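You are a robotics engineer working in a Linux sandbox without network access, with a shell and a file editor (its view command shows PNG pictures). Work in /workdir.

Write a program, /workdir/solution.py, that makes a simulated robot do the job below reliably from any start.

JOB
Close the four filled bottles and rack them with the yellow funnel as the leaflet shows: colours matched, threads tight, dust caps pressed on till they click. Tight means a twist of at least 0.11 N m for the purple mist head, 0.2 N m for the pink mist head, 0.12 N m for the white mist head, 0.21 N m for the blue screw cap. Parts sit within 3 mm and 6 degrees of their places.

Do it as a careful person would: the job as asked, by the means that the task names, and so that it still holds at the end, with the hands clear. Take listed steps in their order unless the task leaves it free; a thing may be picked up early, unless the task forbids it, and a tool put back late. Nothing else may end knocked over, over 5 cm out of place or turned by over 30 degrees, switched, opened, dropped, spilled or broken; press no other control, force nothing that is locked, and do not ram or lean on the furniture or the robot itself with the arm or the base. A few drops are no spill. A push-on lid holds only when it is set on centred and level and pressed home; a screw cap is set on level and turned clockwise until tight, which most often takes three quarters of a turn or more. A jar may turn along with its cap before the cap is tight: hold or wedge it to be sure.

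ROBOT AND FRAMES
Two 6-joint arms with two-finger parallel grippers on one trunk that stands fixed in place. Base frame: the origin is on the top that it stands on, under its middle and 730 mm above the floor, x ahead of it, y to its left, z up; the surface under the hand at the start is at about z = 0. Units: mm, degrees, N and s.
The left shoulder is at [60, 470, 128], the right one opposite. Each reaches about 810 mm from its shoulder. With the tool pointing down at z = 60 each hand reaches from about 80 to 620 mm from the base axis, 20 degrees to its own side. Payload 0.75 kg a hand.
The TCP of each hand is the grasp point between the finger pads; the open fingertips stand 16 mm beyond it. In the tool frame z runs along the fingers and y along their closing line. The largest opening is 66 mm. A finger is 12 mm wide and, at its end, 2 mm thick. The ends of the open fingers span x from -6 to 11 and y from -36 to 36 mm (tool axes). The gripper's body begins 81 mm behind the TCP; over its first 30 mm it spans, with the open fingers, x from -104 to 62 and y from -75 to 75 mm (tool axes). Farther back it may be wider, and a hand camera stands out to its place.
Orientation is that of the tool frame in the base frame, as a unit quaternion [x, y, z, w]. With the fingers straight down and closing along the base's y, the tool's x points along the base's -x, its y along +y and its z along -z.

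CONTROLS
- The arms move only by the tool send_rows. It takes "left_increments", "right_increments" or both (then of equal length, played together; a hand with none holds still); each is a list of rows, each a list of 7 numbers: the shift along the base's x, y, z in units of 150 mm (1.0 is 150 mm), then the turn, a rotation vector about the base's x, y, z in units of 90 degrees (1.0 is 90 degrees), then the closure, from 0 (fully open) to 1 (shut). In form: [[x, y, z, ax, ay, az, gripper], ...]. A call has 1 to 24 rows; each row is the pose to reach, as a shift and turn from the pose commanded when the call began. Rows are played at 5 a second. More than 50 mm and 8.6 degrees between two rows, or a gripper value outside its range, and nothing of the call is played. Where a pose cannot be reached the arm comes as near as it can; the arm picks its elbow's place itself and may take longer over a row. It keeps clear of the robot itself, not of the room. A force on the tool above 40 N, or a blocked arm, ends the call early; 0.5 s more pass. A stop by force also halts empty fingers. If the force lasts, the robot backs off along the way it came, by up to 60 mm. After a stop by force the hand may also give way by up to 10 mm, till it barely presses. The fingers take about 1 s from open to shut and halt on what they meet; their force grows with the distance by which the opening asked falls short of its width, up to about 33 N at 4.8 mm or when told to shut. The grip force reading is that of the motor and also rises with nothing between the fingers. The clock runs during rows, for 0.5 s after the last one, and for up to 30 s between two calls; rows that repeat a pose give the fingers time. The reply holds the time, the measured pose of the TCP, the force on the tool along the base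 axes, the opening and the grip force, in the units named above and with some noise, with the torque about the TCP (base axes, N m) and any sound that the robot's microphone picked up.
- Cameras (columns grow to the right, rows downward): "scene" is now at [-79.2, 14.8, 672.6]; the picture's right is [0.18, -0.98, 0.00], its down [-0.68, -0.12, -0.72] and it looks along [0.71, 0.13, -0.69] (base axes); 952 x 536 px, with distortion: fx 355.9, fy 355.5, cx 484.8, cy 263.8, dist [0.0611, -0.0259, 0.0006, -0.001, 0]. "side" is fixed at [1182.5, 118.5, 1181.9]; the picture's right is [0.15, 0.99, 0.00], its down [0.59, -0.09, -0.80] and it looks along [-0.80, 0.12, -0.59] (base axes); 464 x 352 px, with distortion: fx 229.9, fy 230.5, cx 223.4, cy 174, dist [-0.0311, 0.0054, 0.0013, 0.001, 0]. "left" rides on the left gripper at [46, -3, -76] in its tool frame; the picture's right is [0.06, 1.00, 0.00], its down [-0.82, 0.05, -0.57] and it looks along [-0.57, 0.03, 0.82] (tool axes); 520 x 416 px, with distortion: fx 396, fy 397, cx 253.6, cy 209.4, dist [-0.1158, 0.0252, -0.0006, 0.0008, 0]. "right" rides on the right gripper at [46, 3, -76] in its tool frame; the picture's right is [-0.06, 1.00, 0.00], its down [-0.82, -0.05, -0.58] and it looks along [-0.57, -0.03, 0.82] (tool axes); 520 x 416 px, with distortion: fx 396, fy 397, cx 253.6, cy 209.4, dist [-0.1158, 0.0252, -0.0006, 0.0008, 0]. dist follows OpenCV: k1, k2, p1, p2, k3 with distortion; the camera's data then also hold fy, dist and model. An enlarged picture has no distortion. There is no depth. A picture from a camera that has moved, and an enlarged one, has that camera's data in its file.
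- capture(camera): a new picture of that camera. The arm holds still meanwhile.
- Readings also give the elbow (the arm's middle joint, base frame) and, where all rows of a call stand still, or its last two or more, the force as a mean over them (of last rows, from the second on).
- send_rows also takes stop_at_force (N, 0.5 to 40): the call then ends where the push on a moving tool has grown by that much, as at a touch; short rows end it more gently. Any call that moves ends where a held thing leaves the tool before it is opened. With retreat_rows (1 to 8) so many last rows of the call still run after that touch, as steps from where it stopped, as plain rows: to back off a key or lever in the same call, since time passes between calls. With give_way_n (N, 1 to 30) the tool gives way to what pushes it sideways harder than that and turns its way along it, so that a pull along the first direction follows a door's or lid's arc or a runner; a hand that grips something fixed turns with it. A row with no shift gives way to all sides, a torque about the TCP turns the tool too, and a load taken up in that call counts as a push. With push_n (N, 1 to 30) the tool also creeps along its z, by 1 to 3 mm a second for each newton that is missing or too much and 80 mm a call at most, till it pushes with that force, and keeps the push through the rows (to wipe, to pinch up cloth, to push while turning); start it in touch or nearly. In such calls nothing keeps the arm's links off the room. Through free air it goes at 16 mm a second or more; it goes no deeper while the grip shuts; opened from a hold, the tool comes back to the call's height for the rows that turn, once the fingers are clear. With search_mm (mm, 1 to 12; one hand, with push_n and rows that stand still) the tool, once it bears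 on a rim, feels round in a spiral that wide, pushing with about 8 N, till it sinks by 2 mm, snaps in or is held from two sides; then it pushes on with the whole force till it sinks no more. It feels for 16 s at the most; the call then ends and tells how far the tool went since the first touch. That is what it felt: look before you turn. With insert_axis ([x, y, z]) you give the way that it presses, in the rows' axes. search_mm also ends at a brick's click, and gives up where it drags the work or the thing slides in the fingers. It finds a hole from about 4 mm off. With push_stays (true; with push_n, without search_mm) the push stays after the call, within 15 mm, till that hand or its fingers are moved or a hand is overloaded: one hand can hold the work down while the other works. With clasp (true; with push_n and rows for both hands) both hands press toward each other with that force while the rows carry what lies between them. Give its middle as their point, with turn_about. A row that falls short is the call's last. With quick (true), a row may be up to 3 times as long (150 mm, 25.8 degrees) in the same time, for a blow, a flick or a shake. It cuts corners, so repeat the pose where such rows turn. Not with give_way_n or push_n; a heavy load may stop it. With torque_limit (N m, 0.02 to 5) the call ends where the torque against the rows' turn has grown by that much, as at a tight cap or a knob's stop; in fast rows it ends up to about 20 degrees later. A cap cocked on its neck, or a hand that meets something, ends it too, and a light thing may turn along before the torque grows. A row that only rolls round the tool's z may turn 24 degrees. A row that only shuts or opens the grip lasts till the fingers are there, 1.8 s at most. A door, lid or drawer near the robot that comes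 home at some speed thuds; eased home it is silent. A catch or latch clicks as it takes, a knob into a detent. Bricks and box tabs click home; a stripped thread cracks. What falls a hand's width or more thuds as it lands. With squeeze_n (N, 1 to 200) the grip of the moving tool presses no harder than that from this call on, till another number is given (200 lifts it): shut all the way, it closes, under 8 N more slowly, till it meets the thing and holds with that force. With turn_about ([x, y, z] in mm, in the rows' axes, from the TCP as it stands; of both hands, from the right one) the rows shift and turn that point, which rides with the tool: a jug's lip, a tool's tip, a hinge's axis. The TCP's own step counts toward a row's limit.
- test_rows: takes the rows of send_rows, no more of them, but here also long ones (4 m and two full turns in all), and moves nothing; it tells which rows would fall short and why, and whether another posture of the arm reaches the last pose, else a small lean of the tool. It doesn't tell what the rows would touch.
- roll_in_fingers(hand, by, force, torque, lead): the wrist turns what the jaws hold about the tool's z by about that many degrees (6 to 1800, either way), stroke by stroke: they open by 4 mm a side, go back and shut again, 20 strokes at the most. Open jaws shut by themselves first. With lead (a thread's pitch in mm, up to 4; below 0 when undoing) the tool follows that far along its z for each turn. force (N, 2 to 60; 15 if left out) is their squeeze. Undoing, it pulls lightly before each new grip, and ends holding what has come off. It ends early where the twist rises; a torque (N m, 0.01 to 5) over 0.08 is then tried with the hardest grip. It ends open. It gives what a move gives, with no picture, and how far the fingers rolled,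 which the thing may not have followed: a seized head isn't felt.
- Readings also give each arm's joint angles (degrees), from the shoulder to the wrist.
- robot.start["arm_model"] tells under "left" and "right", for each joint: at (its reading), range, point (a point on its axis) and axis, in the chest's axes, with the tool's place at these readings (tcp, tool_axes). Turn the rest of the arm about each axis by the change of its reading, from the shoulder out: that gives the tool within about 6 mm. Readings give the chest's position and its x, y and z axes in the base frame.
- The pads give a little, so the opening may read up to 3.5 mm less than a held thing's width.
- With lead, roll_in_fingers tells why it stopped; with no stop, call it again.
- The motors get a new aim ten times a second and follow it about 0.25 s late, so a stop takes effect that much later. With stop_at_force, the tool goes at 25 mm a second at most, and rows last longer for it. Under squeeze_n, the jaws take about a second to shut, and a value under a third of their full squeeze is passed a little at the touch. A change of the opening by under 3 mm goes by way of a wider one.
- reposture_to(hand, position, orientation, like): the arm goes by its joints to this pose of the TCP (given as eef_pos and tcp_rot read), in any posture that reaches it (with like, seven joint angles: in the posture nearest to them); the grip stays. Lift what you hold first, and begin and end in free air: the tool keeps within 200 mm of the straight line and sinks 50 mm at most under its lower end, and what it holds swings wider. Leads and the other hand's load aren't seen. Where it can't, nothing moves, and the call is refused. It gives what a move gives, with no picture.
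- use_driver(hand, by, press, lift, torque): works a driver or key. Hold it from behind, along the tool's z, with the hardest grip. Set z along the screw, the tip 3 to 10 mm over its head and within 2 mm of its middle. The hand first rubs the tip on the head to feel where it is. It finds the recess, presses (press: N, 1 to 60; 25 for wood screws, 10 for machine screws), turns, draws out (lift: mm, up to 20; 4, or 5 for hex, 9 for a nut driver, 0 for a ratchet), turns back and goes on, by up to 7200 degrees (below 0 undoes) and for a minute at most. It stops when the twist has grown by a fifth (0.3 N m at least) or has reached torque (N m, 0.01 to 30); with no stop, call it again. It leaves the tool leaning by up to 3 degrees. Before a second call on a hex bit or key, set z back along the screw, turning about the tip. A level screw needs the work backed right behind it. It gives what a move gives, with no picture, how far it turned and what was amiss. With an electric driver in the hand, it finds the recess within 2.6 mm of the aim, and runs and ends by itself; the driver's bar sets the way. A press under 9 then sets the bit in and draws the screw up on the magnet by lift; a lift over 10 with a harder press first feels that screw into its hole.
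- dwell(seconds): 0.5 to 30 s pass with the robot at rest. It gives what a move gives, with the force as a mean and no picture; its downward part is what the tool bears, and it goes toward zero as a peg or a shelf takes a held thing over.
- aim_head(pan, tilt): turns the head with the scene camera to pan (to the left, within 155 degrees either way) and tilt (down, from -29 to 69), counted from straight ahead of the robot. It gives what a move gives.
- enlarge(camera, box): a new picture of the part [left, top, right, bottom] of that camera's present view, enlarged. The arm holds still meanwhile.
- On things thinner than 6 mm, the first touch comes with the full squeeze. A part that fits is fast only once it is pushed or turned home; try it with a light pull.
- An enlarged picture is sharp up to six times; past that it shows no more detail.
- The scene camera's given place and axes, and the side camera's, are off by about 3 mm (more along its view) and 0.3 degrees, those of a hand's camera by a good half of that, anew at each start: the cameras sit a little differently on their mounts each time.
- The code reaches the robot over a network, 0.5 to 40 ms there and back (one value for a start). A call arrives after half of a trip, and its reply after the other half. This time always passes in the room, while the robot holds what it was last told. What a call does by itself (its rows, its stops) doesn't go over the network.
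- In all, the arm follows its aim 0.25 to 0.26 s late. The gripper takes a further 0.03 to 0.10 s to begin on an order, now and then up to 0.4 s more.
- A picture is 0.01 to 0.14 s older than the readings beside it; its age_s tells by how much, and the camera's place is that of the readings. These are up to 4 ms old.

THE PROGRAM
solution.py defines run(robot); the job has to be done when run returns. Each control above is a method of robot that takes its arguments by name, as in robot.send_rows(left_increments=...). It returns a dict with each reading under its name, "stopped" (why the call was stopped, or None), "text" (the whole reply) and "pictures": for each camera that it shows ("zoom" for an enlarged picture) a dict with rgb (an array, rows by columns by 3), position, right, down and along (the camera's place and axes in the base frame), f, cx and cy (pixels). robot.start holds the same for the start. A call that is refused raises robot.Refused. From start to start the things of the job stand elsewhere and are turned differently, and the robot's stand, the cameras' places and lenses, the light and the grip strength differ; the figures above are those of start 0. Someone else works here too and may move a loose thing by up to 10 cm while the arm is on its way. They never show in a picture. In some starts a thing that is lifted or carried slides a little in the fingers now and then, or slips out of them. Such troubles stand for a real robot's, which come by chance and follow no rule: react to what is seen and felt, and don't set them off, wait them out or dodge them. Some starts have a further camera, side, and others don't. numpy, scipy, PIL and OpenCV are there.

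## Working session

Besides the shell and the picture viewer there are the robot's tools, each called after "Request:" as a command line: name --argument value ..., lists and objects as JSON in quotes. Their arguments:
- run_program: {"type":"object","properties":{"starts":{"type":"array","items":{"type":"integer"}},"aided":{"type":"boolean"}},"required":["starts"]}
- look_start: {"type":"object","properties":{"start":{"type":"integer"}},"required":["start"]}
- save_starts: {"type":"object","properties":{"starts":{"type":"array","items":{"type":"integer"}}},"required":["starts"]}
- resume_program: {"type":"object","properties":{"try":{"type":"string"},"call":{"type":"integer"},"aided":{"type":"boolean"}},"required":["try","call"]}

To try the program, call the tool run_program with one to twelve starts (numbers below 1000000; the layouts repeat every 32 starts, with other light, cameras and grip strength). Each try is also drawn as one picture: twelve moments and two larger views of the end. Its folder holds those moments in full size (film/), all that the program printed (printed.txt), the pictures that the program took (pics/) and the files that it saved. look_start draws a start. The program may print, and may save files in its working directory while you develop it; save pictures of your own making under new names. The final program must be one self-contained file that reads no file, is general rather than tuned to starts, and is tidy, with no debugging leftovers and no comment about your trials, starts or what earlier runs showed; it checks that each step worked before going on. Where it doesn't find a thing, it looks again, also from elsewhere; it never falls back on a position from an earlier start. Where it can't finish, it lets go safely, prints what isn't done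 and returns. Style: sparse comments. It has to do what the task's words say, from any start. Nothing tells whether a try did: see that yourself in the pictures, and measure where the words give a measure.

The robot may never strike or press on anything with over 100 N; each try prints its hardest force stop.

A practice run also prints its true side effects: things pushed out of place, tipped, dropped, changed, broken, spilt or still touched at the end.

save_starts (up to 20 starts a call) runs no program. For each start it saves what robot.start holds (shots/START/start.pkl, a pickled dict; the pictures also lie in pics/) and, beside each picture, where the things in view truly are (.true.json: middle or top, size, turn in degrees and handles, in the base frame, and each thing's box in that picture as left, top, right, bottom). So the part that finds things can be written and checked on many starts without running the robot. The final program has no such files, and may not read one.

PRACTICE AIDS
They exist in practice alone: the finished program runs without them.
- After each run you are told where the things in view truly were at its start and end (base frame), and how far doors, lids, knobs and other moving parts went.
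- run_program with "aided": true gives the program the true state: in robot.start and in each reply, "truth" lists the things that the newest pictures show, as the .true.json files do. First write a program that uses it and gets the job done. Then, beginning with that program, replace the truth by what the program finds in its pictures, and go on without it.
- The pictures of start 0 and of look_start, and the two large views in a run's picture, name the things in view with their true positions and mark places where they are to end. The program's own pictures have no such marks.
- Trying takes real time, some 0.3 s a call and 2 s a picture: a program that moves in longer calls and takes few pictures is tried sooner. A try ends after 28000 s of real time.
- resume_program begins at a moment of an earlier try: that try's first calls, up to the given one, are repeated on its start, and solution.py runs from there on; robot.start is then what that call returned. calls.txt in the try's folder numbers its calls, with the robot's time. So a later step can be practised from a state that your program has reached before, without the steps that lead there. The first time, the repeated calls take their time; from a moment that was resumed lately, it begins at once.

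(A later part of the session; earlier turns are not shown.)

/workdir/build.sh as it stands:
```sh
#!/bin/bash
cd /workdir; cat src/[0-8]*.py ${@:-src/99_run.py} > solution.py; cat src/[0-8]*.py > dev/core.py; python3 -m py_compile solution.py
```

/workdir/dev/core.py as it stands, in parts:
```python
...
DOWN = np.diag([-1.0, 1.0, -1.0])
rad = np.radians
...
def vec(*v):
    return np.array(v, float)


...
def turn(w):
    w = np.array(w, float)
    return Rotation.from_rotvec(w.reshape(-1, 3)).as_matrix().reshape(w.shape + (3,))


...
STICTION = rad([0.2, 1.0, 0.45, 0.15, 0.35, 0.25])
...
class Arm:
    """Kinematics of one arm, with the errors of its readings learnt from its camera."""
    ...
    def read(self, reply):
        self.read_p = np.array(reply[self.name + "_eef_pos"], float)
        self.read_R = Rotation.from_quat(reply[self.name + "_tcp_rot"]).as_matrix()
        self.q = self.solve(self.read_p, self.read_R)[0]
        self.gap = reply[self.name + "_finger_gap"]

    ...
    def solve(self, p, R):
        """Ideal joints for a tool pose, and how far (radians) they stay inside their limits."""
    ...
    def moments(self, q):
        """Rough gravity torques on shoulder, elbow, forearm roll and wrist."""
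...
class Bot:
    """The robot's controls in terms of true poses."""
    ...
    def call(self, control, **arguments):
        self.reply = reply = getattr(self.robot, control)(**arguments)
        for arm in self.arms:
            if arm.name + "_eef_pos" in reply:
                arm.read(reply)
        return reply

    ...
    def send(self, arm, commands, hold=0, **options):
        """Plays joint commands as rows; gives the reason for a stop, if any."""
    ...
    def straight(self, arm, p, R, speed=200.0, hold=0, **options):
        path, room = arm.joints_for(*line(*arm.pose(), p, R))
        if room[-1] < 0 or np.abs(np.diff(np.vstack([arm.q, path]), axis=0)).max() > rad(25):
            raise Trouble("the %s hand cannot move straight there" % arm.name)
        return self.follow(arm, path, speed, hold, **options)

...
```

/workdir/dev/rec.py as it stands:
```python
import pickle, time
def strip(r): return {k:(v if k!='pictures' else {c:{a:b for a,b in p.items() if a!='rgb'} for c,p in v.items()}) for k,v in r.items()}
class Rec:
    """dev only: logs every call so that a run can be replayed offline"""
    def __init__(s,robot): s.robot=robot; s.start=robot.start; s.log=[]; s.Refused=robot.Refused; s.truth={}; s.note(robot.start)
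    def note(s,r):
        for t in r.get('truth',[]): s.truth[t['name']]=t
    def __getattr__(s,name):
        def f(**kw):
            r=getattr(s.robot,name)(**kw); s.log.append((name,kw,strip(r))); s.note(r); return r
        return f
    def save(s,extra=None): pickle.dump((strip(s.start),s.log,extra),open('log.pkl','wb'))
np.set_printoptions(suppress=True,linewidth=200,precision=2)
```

```bash
cd /workdir && cat > dev/fr1.py <<'EOF'
import sys,pickle; sys.path.insert(0,'dev')
from core import *
from scipy.optimize import least_squares
np.set_printoptions(suppress=True,linewidth=200,precision=2)
def load(run,name):
    start,log,extra=pickle.load(open(f'runs/{run}/log.pkl','rb'))
    arm=Arm(name,start)
    p0,R0=arm.read_p.copy(),arm.read_R.copy()
    seq=[]
    for n,kw,r in log:
        if n=='send_rows' and name+'_increments' in kw:
            rows=np.array(kw[name+'_increments']); arm.read(r)
            seq.append((rows,arm.q.copy(),r['stopped'],r['t'],np.array(r[name+'_wrist_force'])))
    return arm,p0,R0,seq
def cmds(arm,p0,R0,seq,off):
    p=p0+off[:3]; R=turn(off[3:])@R0; out=[]
    for rows,q,st,t,f in seq:
        P=p+rows[:,:3]*150; RR=turn(rows[:,3:6]*np.pi/2)@R
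        out.append(arm.solve(P,RR)[0]); p,R=P[-1],RR[-1]
    return out
if __name__=='__main__':
    arm,p0,R0,seq=load(sys.argv[1],sys.argv[2])
    C=cmds(arm,p0,R0,seq,np.zeros(6))
    prev=arm.solve(p0,R0)[0]; pc=prev
    for c,(rows,q,st,t,f) in zip(C,seq):
        print(len(rows),st,'dc',np.degrees(c[-1]-pc),'dq',np.degrees(q-prev),'lag',np.degrees(c[-1]-q),'M',arm.moments(q))
        prev=q; pc=c[-1]
EOF
python3 dev/fr1.py 007_start5 right | head -48
```

```text
8 None dc [-45.79 -20.1   11.86   0.31   6.59 -45.81] dq [-46.52 -18.77  11.61   0.96   6.96 -46.54] lag [ 0.72 -1.32  0.25 -0.66 -0.37  0.74] M [ 2.35  3.59 -0.01 -0.01]
12 None dc [ 26.69  24.06   3.94  12.95 -22.91 -50.38] dq [ 26.64  22.6    3.35  13.1  -21.76 -49.73] lag [ 0.77  0.14  0.85 -0.8  -1.52  0.09] M [ 5.03  3.74 -0.2  -0.07]
2 None dc [ 0.36 -2.48 -1.27 -1.09  0.04 -0.14] dq [ 0.6  -0.57 -0.32 -0.98 -0.14 -0.17] lag [ 0.53 -1.78 -0.11 -0.92 -1.34  0.12] M [ 4.98  3.76 -0.19 -0.05]
2 None dc [-0.66  0.06 -0.08  0.52  0.71  0.03] dq [-0.68 -0.02 -0.22  0.47  0.33 -0.55] lag [ 0.55 -1.69  0.04 -0.87 -0.96  0.7 ] M [ 4.98  3.76 -0.2  -0.05]
7 None dc [  7.18 -13.59   2.01  -9.76   7.18 -29.41] dq [  6.8  -13.21   0.66  -9.81   7.79 -29.01] lag [ 0.93 -2.07  1.38 -0.82 -1.57  0.31] M [ 3.55  3.81 -0.05  0.02]
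2 None dc [ 0.5  -0.19  0.48 -0.58 -1.12  1.34] dq [ 0.53 -0.33  0.39 -0.49 -0.65  0.86] lag [ 0.9  -1.92  1.47 -0.9  -2.04  0.79] M [ 3.52  3.82 -0.05  0.03]
2 None dc [-0.1   2.14  0.05  0.01  0.95 -0.1 ] dq [-0.02  0.45  0.01  0.02  0.62 -0.02] lag [ 0.83 -0.23  1.51 -0.9  -1.71  0.71] M [ 3.56  3.8  -0.05  0.01]
6 None dc [  8.25  11.8  -16.78 -11.94  15.71  31.88] dq [  8.33  11.37 -15.4  -11.88  14.79  31.65] lag [ 0.75  0.2   0.14 -0.97 -0.79  0.95] M [ 4.63  3.6   0.12 -0.14]
2 None dc [-1.03 -2.08 -0.1   1.17  0.19  0.28] dq [-0.9  -0.14 -0.19  1.07  0.28  0.59] lag [ 0.62 -1.73  0.22 -0.87 -0.88  0.64] M [ 4.61  3.6   0.1  -0.14]
2 None dc [ 0.63  0.04  0.92 -0.45 -0.81 -0.82] dq [ 0.4  -0.04 -0.01 -0.19 -0.22 -0.46] lag [ 0.85 -1.66  1.15 -1.12 -1.47  0.28] M [ 4.61  3.6   0.11 -0.14]
8 None dc [ -3.44  10.16  -6.03   5.78 -15.09 -46.2 ] dq [ -2.73   9.15  -5.89   5.14 -14.12 -46.09] lag [ 0.13 -0.64  1.02 -0.47 -2.44  0.16] M [5.8  3.8  0.04 0.02]
2 None dc [ 0.96 -2.5   1.08 -1.4  -0.12  0.81] dq [ 0.81 -0.41  0.07 -1.45 -0.2   0.65] lag [ 0.29 -2.73  2.03 -0.42 -2.37  0.33] M [5.76 3.8  0.06 0.02]
2 None dc [-0.7  -0.13 -0.01  0.73  0.02 -0.87] dq [-0.45 -0.13  0.11  0.67 -0.13 -0.86] lag [ 0.04 -2.72  1.91 -0.36 -2.21  0.32] M [5.75 3.81 0.05 0.03]
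10 None dc [-26.55   4.61   9.83  24.51  -0.58  25.95] dq [-26.73   2.03  10.76  24.54  -1.33  26.11] lag [ 0.22 -0.14  0.98 -0.38 -1.46  0.16] M [ 5.84  3.68 -0.3  -0.14]
2 None dc [-0.19  0.37 -0.01  0.87  0.83 -1.78] dq [-0.1   0.38  0.11  0.72  0.6  -1.46] lag [ 0.13 -0.16  0.87 -0.23 -1.23 -0.17] M [ 5.86  3.66 -0.31 -0.15]
2 None dc [ 0.02  0.01 -0.87  0.06 -1.2   0.71] dq [-0.15  0.1  -0.23  0.39 -0.62  0.25] lag [ 0.3  -0.25  0.22 -0.57 -1.8   0.29] M [ 5.89  3.67 -0.32 -0.14]
9 None dc [ 33.89  22.27 -34.15 -21.3    5.66 -11.82] dq [ 33.67  22.31 -34.14 -20.81   5.25 -11.41] lag [ 0.53 -0.29  0.21 -1.06 -1.38 -0.12] M [ 8.08  3.74 -0.02 -0.05]
2 None dc [ 0.18  0.34 -1.42 -0.54  0.69  1.03] dq [ 0.27  0.57 -1.71 -0.71  0.8   0.63] lag [ 0.44 -0.51  0.5  -0.89 -1.49  0.28] M [ 8.12  3.74 -0.01 -0.05]
2 None dc [-0.51 -2.18  1.1   0.54 -0.78 -0.58] dq [-0.12  0.07  0.27  0.2  -0.51 -0.09] lag [ 0.04 -2.76  1.33 -0.55 -1.77 -0.21] M [ 8.13  3.74 -0.01 -0.04]
5 None dc [ 12.93 -17.51  23.44  -4.18 -11.19  30.73] dq [ 12.41 -17.93  23.57  -3.58 -11.4   29.53] lag [ 0.56 -2.34  1.2  -1.15 -1.56  0.99] M [6.6  3.86 0.04 0.04]
2 None dc [-0.72 -0.55  1.    0.96 -0.94  0.16] dq [-0.45 -0.54  0.87  0.72 -0.73  0.42] lag [ 0.28 -2.35  1.33 -0.91 -1.77  0.73] M [6.55 3.87 0.03 0.05]
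2 None dc [ 0.51 -0.02  0.17 -0.02 -0.25 -0.79] dq [ 0.15 -0.21  0.33  0.03 -0.47 -0.41] lag [ 0.64 -2.16  1.17 -0.97 -1.55  0.35] M [6.53 3.88 0.03 0.05]
8 None dc [  9.8  -21.71  17.    -5.84   6.83  52.75] dq [  9.63 -22.44  17.04  -5.81   5.7   51.97] lag [ 0.81 -1.44  1.13 -0.99 -0.42  1.14] M [4.06 3.84 0.11 0.05]
2 None dc [-1.18 -0.31  1.67  1.64 -2.44 -0.8 ] dq [-0.66 -0.69  1.94  1.44 -2.11 -0.16] lag [ 0.3  -1.05  0.85 -0.8  -0.75  0.5 ] M [4.01 3.86 0.09 0.06]
2 None dc [-0.13  2.39 -1.17 -0.38  1.09 -0.03] dq [-0.26  0.64 -0.04 -0.09  0.45 -0.35] lag [ 0.42  0.7  -0.28 -1.08 -0.11  0.82] M [4.07 3.85 0.1  0.05]
9 None dc [ -4.96  44.71 -52.98  12.65  21.33 -52.77] dq [ -4.72  45.68 -53.38  12.43  22.1  -51.46] lag [ 0.19 -0.27  0.12 -0.86 -0.88 -0.49] M [ 8.3   3.55 -0.08 -0.16]
2 None dc [ 0.69 -0.   -1.53 -1.06  0.57 -0.67] dq [ 0.49  0.48 -2.46 -0.88  1.01 -0.47] lag [ 0.38 -0.76  1.05 -1.04 -1.31 -0.68] M [ 8.31  3.53 -0.06 -0.15]
2 None dc [-0.6  -2.38  1.59  0.43 -1.   -0.14] dq [-0.32  0.03  0.17  0.16 -0.27 -0.53] lag [ 0.09 -3.16  2.46 -0.77 -2.05 -0.29] M [ 8.32  3.54 -0.07 -0.15]
10 None dc [-32.58 -40.52  57.81   6.65  -7.07  10.22] dq [-32.87 -42.34  59.68   6.36  -8.09   9.43] lag [ 0.38 -1.34  0.59 -0.48 -1.04  0.49] M [ 4.19  3.54 -0.16 -0.28]
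2 None dc [-0.12  2.78  0.76  0.32 -0.4  -0.99] dq [-0.4   0.83  0.92  0.4  -0.37 -0.77] lag [ 0.65  0.61  0.43 -0.56 -1.07  0.28] M [ 4.26  3.52 -0.17 -0.3 ]
2 None dc [ 0.71 -0.03 -1.05 -0.44 -0.04  0.81] dq [ 0.55  0.16 -0.29 -0.27 -0.01  0.6 ] lag [ 0.81  0.42 -0.34 -0.73 -1.1   0.48] M [ 4.28  3.52 -0.16 -0.3 ]
8 None dc [ 26.61   4.94  -0.3  -24.17 -10.31 -11.83] dq [ 26.77   5.12  -0.6  -23.75  -9.86 -11.58] lag [ 0.66  0.24 -0.05 -1.14 -1.55  0.23] M [ 4.89  3.56  0.17 -0.22]
2 None dc [ 0.06 -2.32  0.   -0.55 -0.3   0.89] dq [ 0.16 -0.66 -0.03 -0.69 -0.88  0.21] lag [ 0.56 -1.42 -0.01 -1.01 -0.96  0.91] M [ 4.84  3.59  0.18 -0.2 ]
2 None dc [-0.41  2.31  0.02  0.5   1.29 -0.04] dq [-0.11  0.33  0.02  0.24  0.86  0.31] lag [ 0.26  0.56 -0.02 -0.75 -0.53  0.56] M [ 4.86  3.57  0.18 -0.22]
7 None dc [16.13 -4.95 -8.5   5.24  4.99 50.85] dq [15.92 -3.11 -8.22  5.21  4.66 50.69] lag [ 0.47 -1.28 -0.3  -0.72 -0.2   0.72] M [ 4.64  3.69  0.11 -0.12]
2 None dc [-0.83 -0.56  1.35  0.48 -1.44  0.09] dq [-0.57 -0.46  0.24  0.65 -0.77  0.2 ] lag [ 0.2  -1.37  0.81 -0.89 -0.87  0.61] M [ 4.6   3.71  0.1  -0.11]
2 None dc [ 0.53 -0.11  0.01 -0.47  0.02 -0.51] dq [ 0.3  -0.28  0.28 -0.54 -0.08  0.07] lag [ 0.43 -1.19  0.54 -0.81 -0.77  0.03] M [ 4.57  3.71  0.1  -0.11]
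11 None dc [ -7.37 -26.39  30.92 -26.18 -28.79 -58.57] dq [ -7.43 -26.05  29.72 -25.18 -28.   -60.09] lag [ 0.49 -1.54  1.75 -1.82 -1.56  1.56] M [2.05 4.07 0.43 0.21]
2 None dc [ 1.69 -0.15  1.12 -2.12 -0.03  2.65] dq [ 1.36 -0.56  1.42 -2.1  -0.45  2.08] lag [ 0.82 -1.12  1.45 -1.84 -1.14  2.13] M [1.99 4.07 0.46 0.2 ]
2 None dc [-0.51  2.38 -1.2   0.07  1.02 -0.04] dq [-0.35  1.11 -0.37  0.    0.72 -0.02] lag [ 0.66  0.15  0.61 -1.77 -0.83  2.1 ] M [2.09 4.05 0.46 0.18]
12 None dc [ -1.98  15.67 -20.56  32.7   31.92  62.95] dq [ -1.75  15.32 -19.83  31.44  31.54  64.04] lag [ 0.42  0.5  -0.12 -0.5  -0.45  1.01] M [ 3.37  3.65  0.04 -0.17]
2 None dc [-0.75 -3.02  1.85  1.08 -2.23 -1.16] dq [-0.52 -1.4   0.86  1.08 -1.92 -0.15] lag [ 0.19 -1.12  0.88 -0.51 -0.76  0.01] M [ 3.24  3.68  0.03 -0.14]
2 None dc [-0.27  2.42  0.07  0.02  1.11 -0.03] dq [-0.45  0.53  0.41  0.2   0.45 -0.37] lag [ 0.36  0.77  0.54 -0.69 -0.1   0.34] M [ 3.29  3.66  0.02 -0.16]
6 None dc [  5.    21.73 -14.97   9.29  -3.05  30.37] dq [  5.19  21.85 -13.79   8.7   -2.9   30.36] lag [ 0.17  0.65 -0.63 -0.1  -0.25  0.36] M [ 5.61  3.58 -0.1  -0.23]
2 None dc [-0.93 -2.38  0.02  0.59  0.84 -0.94] dq [-0.55 -0.58 -0.01  0.56  0.05 -0.37] lag [-0.21 -1.15 -0.6  -0.07  0.54 -0.2 ] M [ 5.56  3.59 -0.11 -0.22]
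2 None dc [ 0.03  2.16  0.09  0.02 -0.   -0.06] dq [-0.11  0.26 -0.08  0.11  0.16 -0.1 ] lag [-0.07  0.75 -0.42 -0.16  0.38 -0.16] M [ 5.58  3.58 -0.11 -0.23]
5 None dc [ 11.    -3.76 -11.11 -10.44  16.16  -5.8 ] dq [ 10.47  -1.56 -11.23 -10.01  16.5   -5.95] lag [ 0.45 -1.46 -0.3  -0.59  0.04 -0.01] M [ 5.35  3.51  0.03 -0.28]
2 None dc [ 0.28 -0.3   1.37 -0.22 -1.12  0.85] dq [ 0.42 -0.27  0.51 -0.54 -0.72  0.32] lag [ 0.31 -1.48  0.56 -0.27 -0.35  0.51] M [ 5.32  3.52  0.04 -0.28]Exception ignored on flushing sys.stdout:
BrokenPipeError: [Errno 32] Broken pipe
```

```bash
cd /workdir && cat > dev/fr2.py <<'EOF'
import sys; sys.path.insert(0,'dev')
from fr1 import *
def sim(arm,p0,R0,seq,x):
    C=cmds(arm,p0,R0,seq,np.r_[x[:3],rad(x[3:6])])
    q=arm.solve(p0,R0)[0]; res=[]
    for c,(rows,qq,st,t,f) in zip(C,seq):
        for ck in c:
            M=np.insert(arm.moments(ck),[0,4],0)
            b=rad(x[6:12]+x[12:18]*np.abs(M)); s=rad(x[18:24]+x[24:30]*M)
            q=np.clip(q,ck+s-b,ck+s+b)
        res.append(np.degrees(qq-q)); q=qq
    return np.array(res)
if __name__=='__main__':
  for run in ['007_start5','007_start6','007_start10','007_start16']:
    for name in ('right','left'):
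        arm,p0,R0,seq=load(run,name)
        if any(s[2] for s in seq): print('stopped'); 
        seq=seq[:55]
        x0=np.r_[np.zeros(6),np.degrees(STICTION),np.zeros(18)]
        sg=np.r_[[10]*3,[2]*3,[1]*6,[.3]*6,[.5]*6,[.3]*6]
        r=least_squares(lambda x:np.r_[sim(arm,p0,R0,seq,x).ravel()/.2,(x-x0)/sg],x0,loss='soft_l1',max_nfev=15)
        x=r.x; res=sim(arm,p0,R0,seq,x)
        print(run,name,'off',x[:6],'\n  b0',x[6:12],'b1',x[12:18],'\n  s0',x[18:24],'s1',x[24:],'\n  rms',res.std(0))
EOF
time python3 dev/fr2.py
```

```text
007_start5 right off [-1.   -0.97  6.15  0.66 -0.68  0.08] 
  b0 [0.17 0.52 0.29 0.11 0.28 0.23] b1 [ 0.    0.1   0.06  0.13 -0.04 -0.  ] 
  s0 [ 0.    0.26  0.35  0.01 -0.15 -0.  ] s1 [0.   0.15 0.04 0.55 0.41 0.  ] 
  rms [0.12 0.15 0.22 0.11 0.19 0.18]
007_start5 left off [-1.84  1.04  6.96 -0.04 -0.92  0.05] 
  b0 [ 0.21  0.52 -0.07  0.15  0.17  0.21] b1 [-0.    0.08  0.1   0.02  0.06 -0.  ] 
  s0 [ 0.    0.32 -0.02  0.07 -0.12 -0.  ] s1 [-0.    0.17  0.08  0.46 -0.01  0.  ] 
  rms [0.11 0.13 0.3  0.12 0.2  0.2 ]
007_start6 right off [-0.57  0.55  4.46  0.18 -0.75  0.04] 
  b0 [0.15 0.46 0.49 0.16 0.21 0.17] b1 [-0.    0.09 -0.02  0.16 -0.02 -0.  ] 
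  s0 [ 0.01  0.22  0.07 -0.07 -0.09 -0.  ] s1 [0.   0.14 0.1  0.31 0.08 0.  ] 
  rms [0.13 0.12 0.14 0.11 0.13 0.18]
007_start6 left off [-0.81 -0.03  5.69  0.08 -0.89  0.01] 
  b0 [0.19 0.45 0.51 0.13 0.2  0.19] b1 [-0.    0.09 -0.02  0.04  0.13  0.  ] 
  s0 [ 0.03  0.26  0.08 -0.03 -0.03 -0.  ] s1 [0.   0.15 0.1  0.55 0.1  0.  ] 
  rms [0.08 0.12 0.24 0.13 0.2  0.17]
007_start10 right off [-0.82 -0.97  2.24  0.31 -0.65  0.03] 
  b0 [0.2  0.38 0.36 0.11 0.22 0.16] b1 [ 0.    0.13  0.02  0.16 -0.03 -0.  ] 
  s0 [-0.02  0.27 -0.21  0.06  0.11 -0.  ] s1 [-0.    0.17  0.09  0.36  0.01  0.  ] 
  rms [0.14 0.17 0.27 0.1  0.18 0.16]
007_start10 left off [ 1.53  0.05  5.1  -0.12 -0.86  0.13] 
  b0 [ 0.2   0.51 -0.06  0.15  0.22  0.2 ] b1 [-0.    0.09  0.12  0.06  0.09 -0.  ] 
  s0 [-0.11  0.06  0.17  0.13 -0.06 -0.01] s1 [-0.    0.17  0.09  0.51 -0.15  0.  ] 
  rms [0.11 0.27 0.38 0.17 0.25 0.19]
007_start16 right off [-1.64  0.54  4.37  0.18 -0.79  0.16] 
  b0 [0.2  0.65 0.43 0.13 0.18 0.27] b1 [0.   0.07 0.   0.17 0.06 0.  ] 
  s0 [-0.05  0.35  0.04 -0.02  0.18 -0.01] s1 [-0.    0.12  0.03  0.4   0.22  0.  ] 
  rms [0.16 0.17 0.22 0.11 0.16 0.23]
007_start16 left off [-2.08  0.87  5.74 -0.08 -1.08  0.13] 
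  b0 [0.19 0.57 1.02 0.16 0.33 0.21] b1 [-0.    0.09 -0.12  0.04 -0.41 -0.  ] 
  s0 [-0.07  0.39 -0.12  0.15  0.08 -0.01] s1 [-0.    0.16  0.12  0.46 -0.19  0.  ] 
  rms [0.17 0.26 0.49 0.19 0.3  0.24]
real	8m32.338s
user	8m35.992s
sys	0m0.153s
```

```bash
cd /workdir && ls runs/006_start5; python3 - <<'EOF'
import pickle,sys
sys.path.insert(0,'dev')
from core import *
np.set_printoptions(suppress=True,linewidth=200,precision=2)
d=pickle.load(open('runs/006_start5/log.pkl','rb'))
print(type(d),len(d))
e=d[5] if isinstance(d,list) else d[1][5]
print(str(e)[:1500])
EOF
head -c 1500 runs/006_start5/calls.txt
```

```text
calls.txt
film
film.png
im001.png
im002.png
im003.png
im004.png
im005.png
im006.png
im007.png
im008.png
im009.png
im010.png
im011.png
im012.png
im013.png
im014.png
im015.png
im016.png
im017.png
im018.png
im019.png
im020.png
im021.png
im022.png
im023.png
im024.png
im025.png
im026.png
im027.png
im028.png
im029.png
im030.png
im031.png
im032.png
im033.png
im034.png
im035.png
im036.png
im037.png
im038.png
im039.png
im040.png
im041.png
im042.png
im043.png
im044.png
im045.png
im046.png
im047.png
im048.png
im049.png
im050.png
im051.png
im052.png
im053.png
im054.png
im055.png
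im056.png
im057.png
im058.png
im059.png
im060.png
im061.png
im062.png
im063.png
im064.png
im065.png
im066.png
im067.png
im068.png
im069.png
im070.png
im071.png
im072.png
im073.png
im074.png
im075.png
im076.png
im077.png
im078.png
im079.png
im080.png
im081.png
im082.png
im083.png
im084.png
im085.png
im086.png
im087.png
im088.png
im089.png
im090.png
im091.png
im092.png
im093.png
im094.png
im095.png
im096.png
im097.png
im098.png
im099.png
im100.png
im101.png
im102.png
im103.png
im104.png
im105.png
im106.png
im107.png
im108.png
im109.png
im110.png
im111.png
im112.png
im113.png
im114.png
log.pkl
pics
printed.txt
solution.py
<class 'tuple'> 2
('move', 'right', array([ 210.05, -178.82,  280.  ]), array([[-0.89, -0.41, -0.19],
       [-0.4 ,  0.91, -0.08],
       [ 0.21, -0.  , -0.98]]), {'stopped': None, 'text': "t: 5.0\nleft_eef_pos: [334.9, 328.1, 295.2]\nleft_tcp_rot: [-0.001, 1.0, 0.007, -0.007]\nleft_wrist_force: [4.3, -2.0, 0.8]\nleft_torque: [-0.15, -0.13, -0.02]\nleft_finger_gap: 66.0\nleft_gripper_force: 0.1\nleft_joint angles: [27.5, -7.5, 0.0, 85.6, -0.3, 103.0, 27.5]\nleft_elbow: [76.4, 462.3, 434.4]\nright_eef_pos: [210.3, -181.5, 282.6]\nright_tcp_rot: [-0.203, 0.974, -0.019, -0.102]\nright_wrist_force: [-2.4, -4.9, -3.5]\nright_torque: [0.08, -0.1, -0.04]\nright_finger_gap: 66.0\nright_gripper_force: 0.1\nright_joint angles: [58.3, 0.5, 0.0, 79.8, 7.3, 109.2, 36.5]\nright_elbow: [90.4, -417.8, 426.4]\nright joints allow a turn about the tool's z of: [130.0, -210.0]\nchest position: [0.2, -0.0, 128.2]\nchest axes: [[1.0, 0.0, 0.0], [0.0, 1.0, 0.0], [0.0, 0.0, 1.0]]\nhead pan, tilt: [-4.8, 51.5]", 't': 5.0, 'left_eef_pos': [334.9, 328.1, 295.2], 'left_tcp_rot': [-0.001, 1.0, 0.007, -0.007], 'left_wrist_force': [4.3, -2.0, 0.8], 'left_torque': [-0.15, -0.13, -0.02],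 'left_finger_gap': 66.0, 'left_gripper_force': 0.1, 'left_joint angles': [27.5, -7.5, 0.0, 85.6, -0.3, 103.0, 27.5], 'left_elbow': [76.4, 462.3, 434.4], 'right_eef_pos': [210.3, -181.5, 282.6], 'right_tcp_rot': [-0.203, 0.974, -0.019, -0.102], 'right_wrist_force': [-2.4, -4.9, -3.5], 'right_torque': [0.08, -0.1, -0.04], 'right_finger_gap': 6
1 1.4 s send_rows
2 3.1 s send_rows
3 4.0 s send_rows
4 4.0 s capture
5 5.0 s send_rows
6 5.0 s capture
7 5.9 s send_rows
8 5.9 s capture
9 6.9 s send_rows
10 6.9 s capture
11 7.8 s send_rows
12 7.8 s capture
13 8.8 s send_rows
14 8.8 s capture
15 9.8 s send_rows
16 9.8 s capture
17 10.7 s send_rows
18 10.7 s capture
19 11.7 s send_rows
20 11.7 s capture
21 12.6 s send_rows
22 12.6 s capture
23 13.6 s send_rows
24 13.6 s capture
25 14.5 s send_rows
26 14.6 s capture
27 15.5 s send_rows
28 15.5 s capture
29 16.4 s send_rows
30 16.4 s capture
31 17.4 s send_rows
32 17.4 s capture
33 18.4 s send_rows
34 18.4 s capture
35 19.3 s send_rows
36 19.3 s capture
37 20.2 s send_rows
38 20.2 s capture
39 21.2 s send_rows
40 21.2 s capture
41 22.1 s send_rows
42 22.1 s capture
43 23.1 s send_rows
44 23.1 s capture
45 24.0 s send_rows
46 24.0 s capture
47 25.0 s send_rows
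48 25.0 s capture
49 25.9 s send_rows
50 25.9 s capture
51 26.9 s send_rows
52 26.9 s capture
53 27.9 s send_rows
54 27.9 s capture
55 28.8 s send_rows
56 28.8 s capture
57 29.8 s send_rows
58 29.8 s capture
59 30.7 s send_rows
60 30.7 s capture
61 31.7 s send_rows
62 31.7 s capture
63 32.6 s send_rows
64 32.6 s capture
65 33.6 s send_rows
66 33.6 s capture
67 34.5 s send_rows
68 34.5 s capture
69 35.5 s send_rows
70 35.5 s capture
71 36.5 s send_rows
72 36.5 s capture
73 37.4 s send_rows
74 37.4 s capture
75 38.4 s send_rows
76 38.4 s capture
77 39.3 s send_rows
78 39.3 s capture
79 40.3 s send_rows
80 40.3 s capture
81 
```

```bash
cd /workdir && cat > dev/x2.py <<'EOF'
np.set_printoptions(suppress=True,linewidth=200,precision=2)
def run(robot):
    robot=Rec(robot); B=Bot(robot); f=open('out.txt','w')
    A=B.right
    B.straight(A,vec(330,-150,200),DOWN)
    def show(tag):
        print(tag,B.reply['t'],'q',np.degrees(A.q-q0),'c',np.degrees(A.command-c0),'p',A.read_p-p0,'F',B.reply['right_wrist_force'],file=f)
    q0=A.q.copy(); c0=A.command.copy(); p0=A.read_p.copy()
    for k in range(4): B.call('dwell',seconds=0.5); show('dwell')
    for k in range(5): B.send(A,[A.command]); show('zero1')
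    for k in range(3): B.send(A,[A.command]*6); show('zero6')
    for k in range(2): B.call('dwell',seconds=2); show('dwell')
    for j in (0,1,2,5):
        for s in [1]*7+[-1]*7:
            c=A.command.copy(); c[j]+=rad(0.2 if j!=1 else .35)*s; B.send(A,[c]); show('j%d'%j)
    for k in range(3): B.call('dwell',seconds=0.5); show('dwell')
    f.close(); robot.save()
EOF
./build.sh dev/rec.py dev/x2.py
```

```text
(no output)
```

Request:
run_program --starts '[5]'

```text
start 5: the program ran to its end; ended at 62 s after 74 calls; force stops 0; side effects: none; picture: runs/008_start5/film.png
truly, at the start (base frame, mm): yellow funnel middle [479.0, -184.0, 30.0], turned 12.0 degrees; purple-banded bottle middle [476.0, 68.0, 46.0], turned 157.0 degrees; pink-banded bottle middle [500.0, -81.0, 46.0], turned -158.0 degrees; white-banded bottle middle [306.0, 66.0, 55.0], turned -143.0 degrees; refill bottle middle [334.0, -170.0, 78.0], turned -103.0 degrees; purple mist head middle [405.0, -195.0, 74.0], turned -90.0 degrees; purple dust cap middle [367.0, -267.0, 19.0], turned 0.0 degrees; pink mist head middle [405.0, -250.0, 74.0], turned -90.0 degrees; white mist head middle [405.0, -140.0, 74.0], turned -90.0 degrees; white dust cap middle [333.0, -319.0, 19.0], turned -6.0 degrees; blue screw cap middle [436.0, -359.0, 13.0], turned -175.0 degrees; green spray button middle [330.0, 370.0, 109.0], slid to -0.0 (shut 0.0, open 5.0); green spray head middle [330.0, 370.0, 77.0], turned -120.0 degrees; lab beaker middle [480.0, 520.0, 48.0], turned -160.0 degrees; purple spray button middle [339.0, -473.0, 107.0], slid to -0.0 (shut 0.0, open 5.0); green-topped spray bottle middle [330.0, 370.0, 47.0], turned -120.0 degrees
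truly, at the end (base frame, mm): yellow funnel middle [479.0, -184.0, 30.0], turned 12.0 degrees; purple-banded bottle middle [476.0, 68.0, 46.0], turned 157.0 degrees; pink-banded bottle middle [500.0, -81.0, 46.0], turned -158.0 degrees; white-banded bottle middle [306.0, 66.0, 55.0], turned -143.0 degrees; refill bottle middle [334.0, -170.0, 78.0], turned -103.0 degrees; purple mist head middle [405.0, -195.0, 74.0], turned -90.0 degrees; purple dust cap middle [367.0, -267.0, 19.0], turned 0.0 degrees; pink mist head middle [405.0, -250.0, 74.0], turned -90.0 degrees; white mist head middle [405.0, -140.0, 74.0], turned -90.0 degrees; white dust cap middle [333.0, -319.0, 19.0], turned -6.0 degrees; blue screw cap middle [436.0, -359.0, 13.0], turned -175.0 degrees; sprayer board middle [365.0, -140.0, 47.0], turned -90.0 degrees; bottle rack middle [210.0, -140.0, 16.0], turned -90.0 degrees; green spray button middle [330.0, 370.0, 109.0], slid to -0.0 (shut 0.0, open 5.0); green spray head middle [330.0, 370.0, 77.0], turned -120.0 degrees; lab beaker middle [480.0, 520.0, 48.0], turned -160.0 degrees
truly, parts that move: green spray button slides from 0 (shut) to 5 (open) mm: -0 at the start, -0 to -0 on the way, -0 at the end; purple spray button slides from 0 (shut) to 5 (open) mm: -0 at the start, -0 to -0 on the way, -0 at the end
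```

```bash
cd /workdir && cut -c1-150 runs/008_start5/out.txt | sed 's/  */ /g'
```

```text
dwell 2.8 q [ 0.03 0.18 -0.17 0. -0.01 0.03] c [0. 0. 0. 0. 0. 0.] p [ 0.4 0.8 -0.4] F [-5.4, -7.4, -3.0]
dwell 3.9 q [ 0.07 0.18 -0.2 -0.09 -0.06 0.07] c [0. 0. 0. 0. 0. 0.] p [ 0.6 1. -0.3] F [-4.9, -6.2, -2.5]
dwell 4.9 q [ 0.05 0.18 -0.23 -0.01 -0.11 0.05] c [0. 0. 0. 0. 0. 0.] p [ 0.7 1.3 -0.1] F [-5.0, -6.2, -2.5]
dwell 5.9 q [ 0.08 0.19 -0.27 -0.01 -0.08 -0.04] c [0. 0. 0. 0. 0. 0.] p [0.6 1.5 0. ] F [-4.9, -5.6, -1.4]
zero1 6.6 q [ 0.07 0.22 -0.33 -0.01 -0.05 -0.04] c [0. 0. 0. 0. 0. 0.] p [0.7 1.6 0.1] F [-4.4, -5.4, -1.7]
zero1 7.3 q [ 0.12 0.21 -0.32 -0.1 -0.13 0.01] c [0. 0. 0. 0. 0. 0.] p [0.8 1.8 0.1] F [-2.4, -5.4, -1.0]
zero1 8.0 q [ 0.1 0.17 -0.27 -0.03 -0.22 -0.02] c [0. 0. 0. 0. 0. 0.] p [0.8 1.9 0.2] F [-3.9, -4.7, -1.1]
zero1 8.7 q [ 0.1 0.19 -0.31 -0.03 -0.21 -0.02] c [0. 0. 0. 0. 0. 0.] p [0.9 2. 0.2] F [-2.0, -4.8, -1.4]
zero1 9.4 q [ 0.1 0.24 -0.39 -0.03 -0.17 -0.01] c [0. 0. 0. 0. 0. 0.] p [1. 2.2 0.3] F [-3.2, -5.2, -0.9]
zero6 11.1 q [ 0.1 0.29 -0.47 -0.03 -0.15 -0.01] c [0. 0. 0. 0. 0. 0.] p [1.2 2.4 0.3] F [-3.0, -4.3, -0.6]
zero6 12.8 q [ 0.11 0.33 -0.55 -0.03 -0.11 -0.01] c [0. 0. 0. 0. 0. 0.] p [1.3 2.6 0.4] F [-4.3, -4.4, 0.0]
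zero6 14.5 q [ 0.18 0.32 -0.47 -0.11 -0.25 0.08] c [0. 0. 0. 0. 0. 0.] p [1.2 2.9 0.1] F [-2.2, -3.5, -0.6]
dwell 17.0 q [ 0.19 0.36 -0.53 -0.11 -0.23 0.08] c [0. 0. 0. 0. 0. 0.] p [1.3 3.1 0.1] F [-1.7, -2.4, -0.1]
dwell 19.5 q [ 0.2 0.41 -0.57 -0.11 -0.23 0.09] c [0. 0. 0. 0. 0. 0.] p [1.4 3.3 0. ] F [-1.5, -3.1, 0.4]
j0 20.3 q [ 0.32 0.39 -0.55 -0.11 -0.24 0.32] c [0.2 0. 0. 0. 0. 0. ] p [0.7 3.8 0. ] F [-0.7, -0.9, 0.0]
j0 21.0 q [ 0.56 0.48 -0.68 -0.11 -0.2 0.57] c [0.4 0. 0. 0. 0. 0. ] p [-0.4 5.3 0. ] F [-1.1, -0.7, 1.2]
j0 21.7 q [ 0.8 0.35 -0.47 -0.05 -0.52 0.58] c [0.6 0. 0. 0. 0. 0. ] p [-1.8 6.7 -0.1] F [0.7, 0.9, 1.9]
j0 22.4 q [ 0.97 0.36 -0.48 -0.05 -0.52 0.51] c [0.8 0. 0. 0. 0. 0. ] p [-2.7 7.5 -0.1] F [0.5, 0.1, 1.8]
j0 23.1 q [ 1.25 0.36 -0.45 -0.05 -0.56 0.56] c [1. 0. 0. 0. 0. 0.] p [-4.3 8.8 -0.3] F [-1.5, -4.1, -2.4]
j0 23.8 q [ 1.53 0.46 -0.59 -0.13 -0.43 0.5 ] c [1.2 0. 0. 0. 0. 0. ] p [-5.6 10.1 -0.3] F [-2.5, -3.0, -1.0]
j0 24.5 q [ 1.78 0.44 -0.58 -0.13 -0.41 0.76] c [1.4 0. 0. 0. 0. 0. ] p [-7.1 11.2 -0.2] F [-1.8, -4.1, -1.2]
j0 25.2 q [ 1.78 0.44 -0.58 -0.13 -0.41 0.76] c [1.2 0. 0. 0. 0. 0. ] p [-7.1 11.2 -0.2] F [-3.1, -2.0, -1.6]
j0 25.9 q [ 1.75 0.45 -0.6 -0.13 -0.41 0.73] c [1. 0. 0. 0. 0. 0.] p [-6.9 11.1 -0.2] F [-4.1, -4.1, -2.9]
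j0 26.6 q [ 1.61 0.44 -0.58 -0.13 -0.41 0.58] c [0.8 0. 0. 0. 0. 0. ] p [-6.1 10.4 -0.2] F [-2.8, -1.2, -0.3]
j0 27.3 q [ 1.43 0.43 -0.56 -0.13 -0.42 0.74] c [0.6 0. 0. 0. 0. 0. ] p [-5.1 9.5 -0.2] F [-2.5, -2.4, -1.5]
j0 28.1 q [ 1.27 0.46 -0.59 -0.13 -0.43 0.7 ] c [0.4 0. 0. 0. 0. 0. ] p [-4.1 8.9 -0.3] F [-2.5, -2.3, -0.7]
j0 28.8 q [ 0.87 0.53 -0.69 -0.13 -0.4 0.64] c [0.2 0. 0. 0. 0. 0. ] p [-1.6 7.3 -0.3] F [2.1, 4.4, 3.3]
j0 29.5 q [ 0.61 0.51 -0.55 -0.13 -0.52 0.5 ] c [0. 0. 0. 0. 0. 0.] p [-0.2 6. -0.9] F [2.8, 3.1, 1.4]
j1 30.2 q [ 0.6 0.5 -0.47 0.05 -0.44 0.48] c [0. 0.35 0. 0. 0. 0. ] p [-1. 5.9 -1.2] F [-1.8, -2.5, -0.3]
j1 30.9 q [ 0.54 0.72 -0.57 0.17 -0.16 0.53] c [0. 0.7 0. 0. 0. 0. ] p [-1.2 5.6 -2.3] F [-3.1, -4.4, -1.8]
j1 31.6 q [ 0.55 0.88 -0.45 0.09 -0.35 0.54] c [0. 1.05 0. 0. 0. 0. ] p [-0.8 5.8 -4.1] F [-1.2, -2.5, 2.6]
j1 32.3 q [ 0.57 1.4 -0.47 0.07 -0.28 0.56] c [0. 1.4 0. 0. 0. 0. ] p [-0.6 6.1 -7.8] F [-3.9, -5.3, -2.5]
j1 33.0 q [ 0.59 1.54 -0.48 0.07 -0.41 0.58] c [0. 1.75 0. 0. 0. 0. ] p [-0.3 6.7 -8.8] F [-2.7, -2.2, 0.4]
j1 33.7 q [ 0.56 1.97 -0.45 0.11 -0.38 0.55] c [0. 2.1 0. 0. 0. 0. ] p [ -0.1 6.8 -12.1] F [-3.1, -1.5, 1.0]
j1 34.4 q [ 0.57 2.5 -0.44 0.08 -0.36 0.57] c [0. 2.45 0. 0. 0. 0. ] p [ 0.1 7.1 -16.1] F [-4.1, -5.9, -1.4]
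j1 35.1 q [ 0.55 2.5 -0.44 0.08 -0.36 0.55] c [0. 2.1 0. 0. 0. 0. ] p [ 0.2 7. -16.1] F [-2.1, -3.2, -0.6]
j1 35.9 q [ 0.55 2.5 -0.45 0.08 -0.34 0.55] c [0. 1.75 0. 0. 0. 0. ] p [ 0.2 7. -16. ] F [-2.3, -1.8, -1.7]
j1 36.6 q [ 0.56 2.51 -0.49 -0.08 -0.3 0.57] c [0. 1.4 0. 0. 0. 0. ] p [ 0.6 6.7 -15.9] F [-0.9, -0.4, -1.3]
j1 37.3 q [ 0.57 2.5 -0.47 -0.08 -0.31 0.58] c [0. 1.05 0. 0. 0. 0. ] p [ 0.5 6.7 -15.9] F [1.6, 2.0, -0.8]
j1 38.0 q [ 0.45 2.47 -0.45 0.24 -0.33 0.44] c [0. 0.7 0. 0. 0. 0. ] p [ 0.3 6.8 -15.8] F [4.7, 6.6, 1.9]
j1 38.7 q [ 0.46 2.48 -0.49 0.24 -0.31 0.45] c [0. 0.35 0. 0. 0. 0. ] p [ 0.3 6.9 -15.7] F [3.9, 5.6, -0.7]
j1 39.4 q [ 0.44 2.01 -0.44 0.18 -0.53 0.43] c [ 0. -0. 0. 0. 0. 0.] p [ 0.7 6.8 -12.5] F [6.6, 7.2, 2.8]
j2 40.2 q [ 0.44 1.77 -0.15 0.17 -0.73 0.43] c [ 0. -0. 0.2 0. 0. 0. ] p [ 0.3 6.3 -12.2] F [5.7, 6.7, 0.8]
j2 40.9 q [ 0.44 1.82 -0.24 0.12 -0.29 0.43] c [ 0. -0. 0.4 0. 0. 0. ] p [ -0.3 5.3 -12.1] F [3.8, 4.8, -0.3]
j2 41.6 q [ 0.45 1.81 -0.24 0.12 -0.28 0.44] c [ 0. -0. 0.6 0. 0. 0. ] p [ -0.4 5.3 -12. ] F [6.0, 7.0, 2.0]
j2 42.3 q [ 0.45 1.78 -0.19 0.12 -0.31 0.45] c [ 0. -0. 0.8 0. 0. 0. ] p [ -0.5 5.2 -12.1] F [5.2, 6.9, 1.2]
j2 43.0 q [ 0.46 1.76 0.12 0.08 -0.18 0.46] c [ 0. -0. 1. 0. 0. 0.] p [ -1.5 3.9 -13.5] F [8.0, 8.0, 3.1]
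j2 43.8 q [ 0.47 1.74 0.17 0.08 -0.21 0.46] c [ 0. -0. 1.2 0. 0. 0. ] p [ -1.6 3.8 -13.6] F [5.3, 6.4, 1.7]
j2 44.5 q [ 0.44 1.69 0.55 0.09 -0.38 0.44] c [ 0. -0. 1.4 0. 0. 0. ] p [ -2.1 3. -15.2] F [6.5, 6.9, 3.2]
j2 45.2 q [ 0.44 1.64 0.65 0.09 -0.42 0.55] c [ 0. -0. 1.2 0. 0. 0. ] p [ -2.3 2.8 -15.3] F [1.4, 2.0, -1.0]
j2 46.0 q [ 0.44 1.66 0.56 0.09 -0.36 0.55] c [ 0. -0. 1. 0. 0. 0.] p [ -2.2 2.9 -15. ] F [4.9, 5.5, 0.9]
j2 46.7 q [ 0.45 1.65 0.57 0.08 -0.52 0.45] c [ 0. -0. 0.8 0. 0. 0. ] p [ -1.9 3.3 -15. ] F [1.8, 2.3, -2.1]
j2 47.4 q [ 0.47 1.64 0.42 0.08 -0.35 0.47] c [ 0. -0. 0.6 0. 0. 0. ] p [ -2. 3.4 -14.1] F [-1.9, -3.0, -4.7]
j2 48.1 q [ 0.47 1.66 0.31 0.08 -0.27 0.47] c [ 0. -0. 0.4 0. 0. 0. ] p [ -1.9 3.5 -13.7] F [-0.3, -0.6, -2.7]
j2 48.8 q [ 0.47 1.56 0.01 0.03 -0.36 0.47] c [ 0. -0. 0.2 0. 0. 0. ] p [ -0.9 4.5 -11.5] F [-2.1, -2.7, -3.5]
j2 49.5 q [ 0.45 1.6 -0.27 0.11 -0.2 0.45] c [ 0. -0. 0. 0. 0. 0.] p [ -0.6 5. -10.3] F [-2.4, -3.4, -5.2]
j5 50.2 q [ 0.49 1.57 -0.31 0.02 -0.2 0.49] c [ 0. -0. 0. 0. 0. 0.2] p [-0.5 5.1 -9.9] F [-2.3, -3.2, -3.8]
j5 51.0 q [ 0.45 1.56 -0.34 0.08 -0.41 0.79] c [ 0. -0. 0. 0. 0. 0.4] p [ 0.1 5.7 -9.7] F [2.4, 3.1, 0.1]
j5 51.6 q [ 0.45 1.56 -0.36 0.08 -0.4 0.79] c [ 0. -0. 0. 0. 0. 0.6] p [ 0.1 5.7 -9.6] F [2.2, 2.8, 0.7]
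j5 52.4 q [ 0.45 1.56 -0.39 0.08 -0.36 0.79] c [ 0. -0. 0. 0. 0. 0.8] p [ 0.1 5.7 -9.4] F [2.2, 1.7, -0.2]
j5 53.1 q [ 0.45 1.56 -0.41 0.08 -0.34 1.02] c [ 0. -0. 0. 0. 0. 1.] p [ 0.1 5.7 -9.3] F [-0.2, 0.1, -2.2]
j5 53.8 q [ 0.44 1.59 -0.5 0.09 -0.29 1.35] c [ 0. -0. 0. 0. 0. 1.2] p [ 0.3 5.8 -9.1] F [-0.9, 0.1, -3.7]
j5 54.5 q [ 0.48 1.54 -0.46 0. -0.34 1.62] c [ 0. -0. 0. 0. 0. 1.4] p [ 0.3 5.8 -8.9] F [-0.3, -0.9, -2.3]
j5 55.2 q [ 0.48 1.54 -0.48 0. -0.32 1.62] c [ 0. -0. 0. 0. 0. 1.2] p [ 0.3 5.8 -8.8] F [-0.7, -0.3, -3.1]
j5 55.9 q [ 0.48 1.54 -0.52 0. -0.29 1.62] c [ 0. -0. 0. 0. 0. 1.] p [ 0.3 5.8 -8.6] F [-0.1, 0.0, -2.5]
j5 56.6 q [ 0.44 1.47 -0.46 0.07 -0.36 1.58] c [ 0. -0. 0. 0. 0. 0.8] p [ 0.3 5.8 -8.4] F [0.9, 0.0, -2.8]
j5 57.3 q [ 0.44 1.47 -0.48 0.07 -0.34 1.24] c [ 0. -0. 0. 0. 0. 0.6] p [ 0.3 5.8 -8.3] F [1.6, 1.7, -1.3]
j5 58.0 q [ 0.44 1.47 -0.52 0.07 -0.31 1.24] c [ 0. -0. 0. 0. 0. 0.4] p [ 0.3 5.8 -8.1] F [-0.5, 0.1, -3.9]
j5 58.8 q [ 0.45 1.47 -0.53 0.07 -0.29 0.9 ] c [ 0. -0. 0. 0. 0. 0.2] p [ 0.3 5.8 -8. ] F [-0.5, -0.6, -2.2]
j5 59.5 q [ 0.45 1.48 -0.59 0.07 -0.25 0.91] c [ 0. -0. 0. 0. 0. 0.] p [ 0.3 5.9 -7.8] F [0.2, 0.9, -2.5]
dwell 60.5 q [ 0.45 1.48 -0.62 0.07 -0.21 0.91] c [ 0. -0. 0. 0. 0. 0.] p [ 0.3 5.9 -7.6] F [0.6, 1.5, -2.6]
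dwell 61.5 q [ 0.46 1.49 -0.7 0.07 -0.15 0.92] c [ 0. -0. 0. 0. 0. 0.] p [ 0.3 6. -7.3] F [-0.1, 0.3, -1.3]
dwell 62.5 q [ 0.44 1.39 -0.57 0.14 -0.26 0.89] c [ 0. -0. 0. 0. 0. 0.] p [ 0.1 5.9 -7.2] F [0.7, 1.6, -1.6]
```

```bash
cd /workdir
ls runs/003_start5/pics runs/004_start5/pics runs/007_start10/pics | head -80; cat dev/mont.py
```

```text
runs/003_start5/pics:
000_left.json
000_left.png
000_right.json
000_right.png
000_scene.json
000_scene.png
000_side.json
000_side.png
002_scene.json
002_scene.png
003_zoom.json
003_zoom.png
004_zoom.json
004_zoom.png
005_zoom.json
005_zoom.png
006_zoom.json
006_zoom.png
007_zoom.json
007_zoom.png
008_zoom.json
008_zoom.png

runs/004_start5/pics:
000_left.json
000_left.png
000_right.json
000_right.png
000_scene.json
000_scene.png
000_side.json
000_side.png
002_scene.json
002_scene.png
004_right.json
004_right.png
006_right.json
006_right.png
008_right.json
008_right.png
011_right.json
011_right.png
013_right.json
013_right.png
015_right.json
015_right.png
017_right.json
017_right.png
020_right.json
020_right.png
022_right.json
022_right.png
024_right.json
024_right.png
026_right.json
026_right.png
029_right.json
029_right.png
031_right.json
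031_right.png
033_right.json
033_right.png
036_right.json
036_right.png
038_right.json
038_right.png
040_right.json
040_right.png
042_right.json
042_right.png
045_right.json
045_right.png
076_right.json
076_right.png
078_right.json
078_right.png
080_right.json
080_right.png
083_right.json
import pickle,cv2,numpy as np,sys
for g in range(4):
    ims=[]
    for s in range(g*8,g*8+8):
        d=pickle.load(open(f'shots/{s}/start.pkl','rb'))
        im=d['pictures']['scene']['rgb'][:,:,::-1].copy()
        cv2.putText(im,str(s),(10,40),0,1.3,(0,0,255),3)
        ims.append(cv2.resize(im,(952,536)))
    M=np.vstack([np.hstack(ims[i:i+2]) for i in range(0,8,2)])
    cv2.imwrite(f'dev/m{g}.jpg',M,[1,88])
```

View /workdir/runs/003_start5/pics/003_zoom.png

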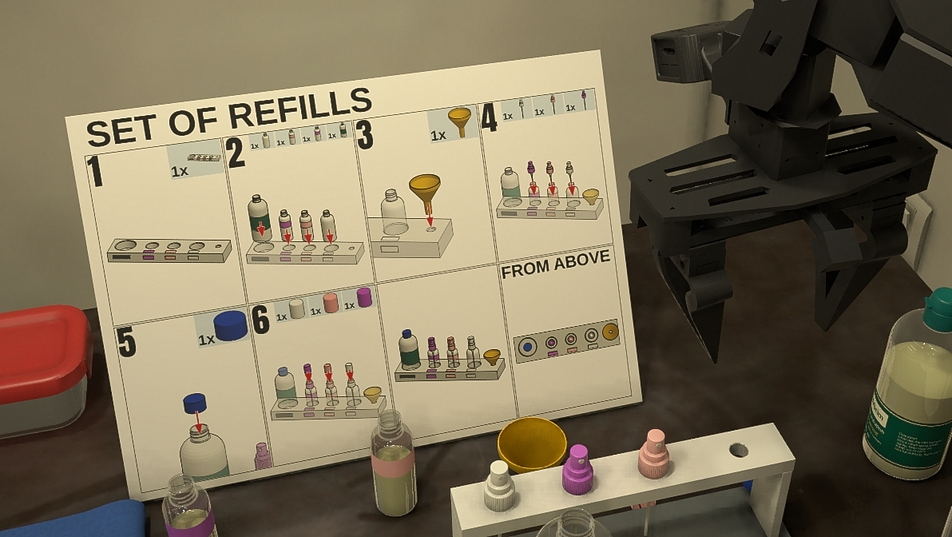

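```bash
cd /workdir && cat > dev/tile.py <<'EOF'
import sys,cv2,numpy as np
out=sys.argv[1]; cols=int(sys.argv[2]); w=int(sys.argv[3]); fs=sys.argv[4:]
ims=[]
for f in fs:
    im=cv2.imread(f); h=int(w*0.8) if im.shape[1]<900 or True else 0
    s=w/im.shape[1]; im=cv2.resize(im,None,fx=s,fy=s,interpolation=cv2.INTER_AREA if s<1 else cv2.INTER_CUBIC)
    cv2.putText(im,f.split('/')[-1][:-4],(4,14),0,.5,(0,255,255),1); ims.append(im)
H=max(i.shape[0] for i in ims)
ims=[cv2.copyMakeBorder(i,0,H-i.shape[0],0,w-i.shape[1],0) for i in ims]
while len(ims)%cols: ims.append(np.zeros_like(ims[0]))
cv2.imwrite(out,np.vstack([np.hstack(ims[i:i+cols]) for i in range(0,len(ims),cols)]))
EOF
python3 dev/tile.py /tmp/t.png 3 520 $(ls runs/007_start10/pics/*right.png | sed -n 2,7p)
```

```text
(no output)
```

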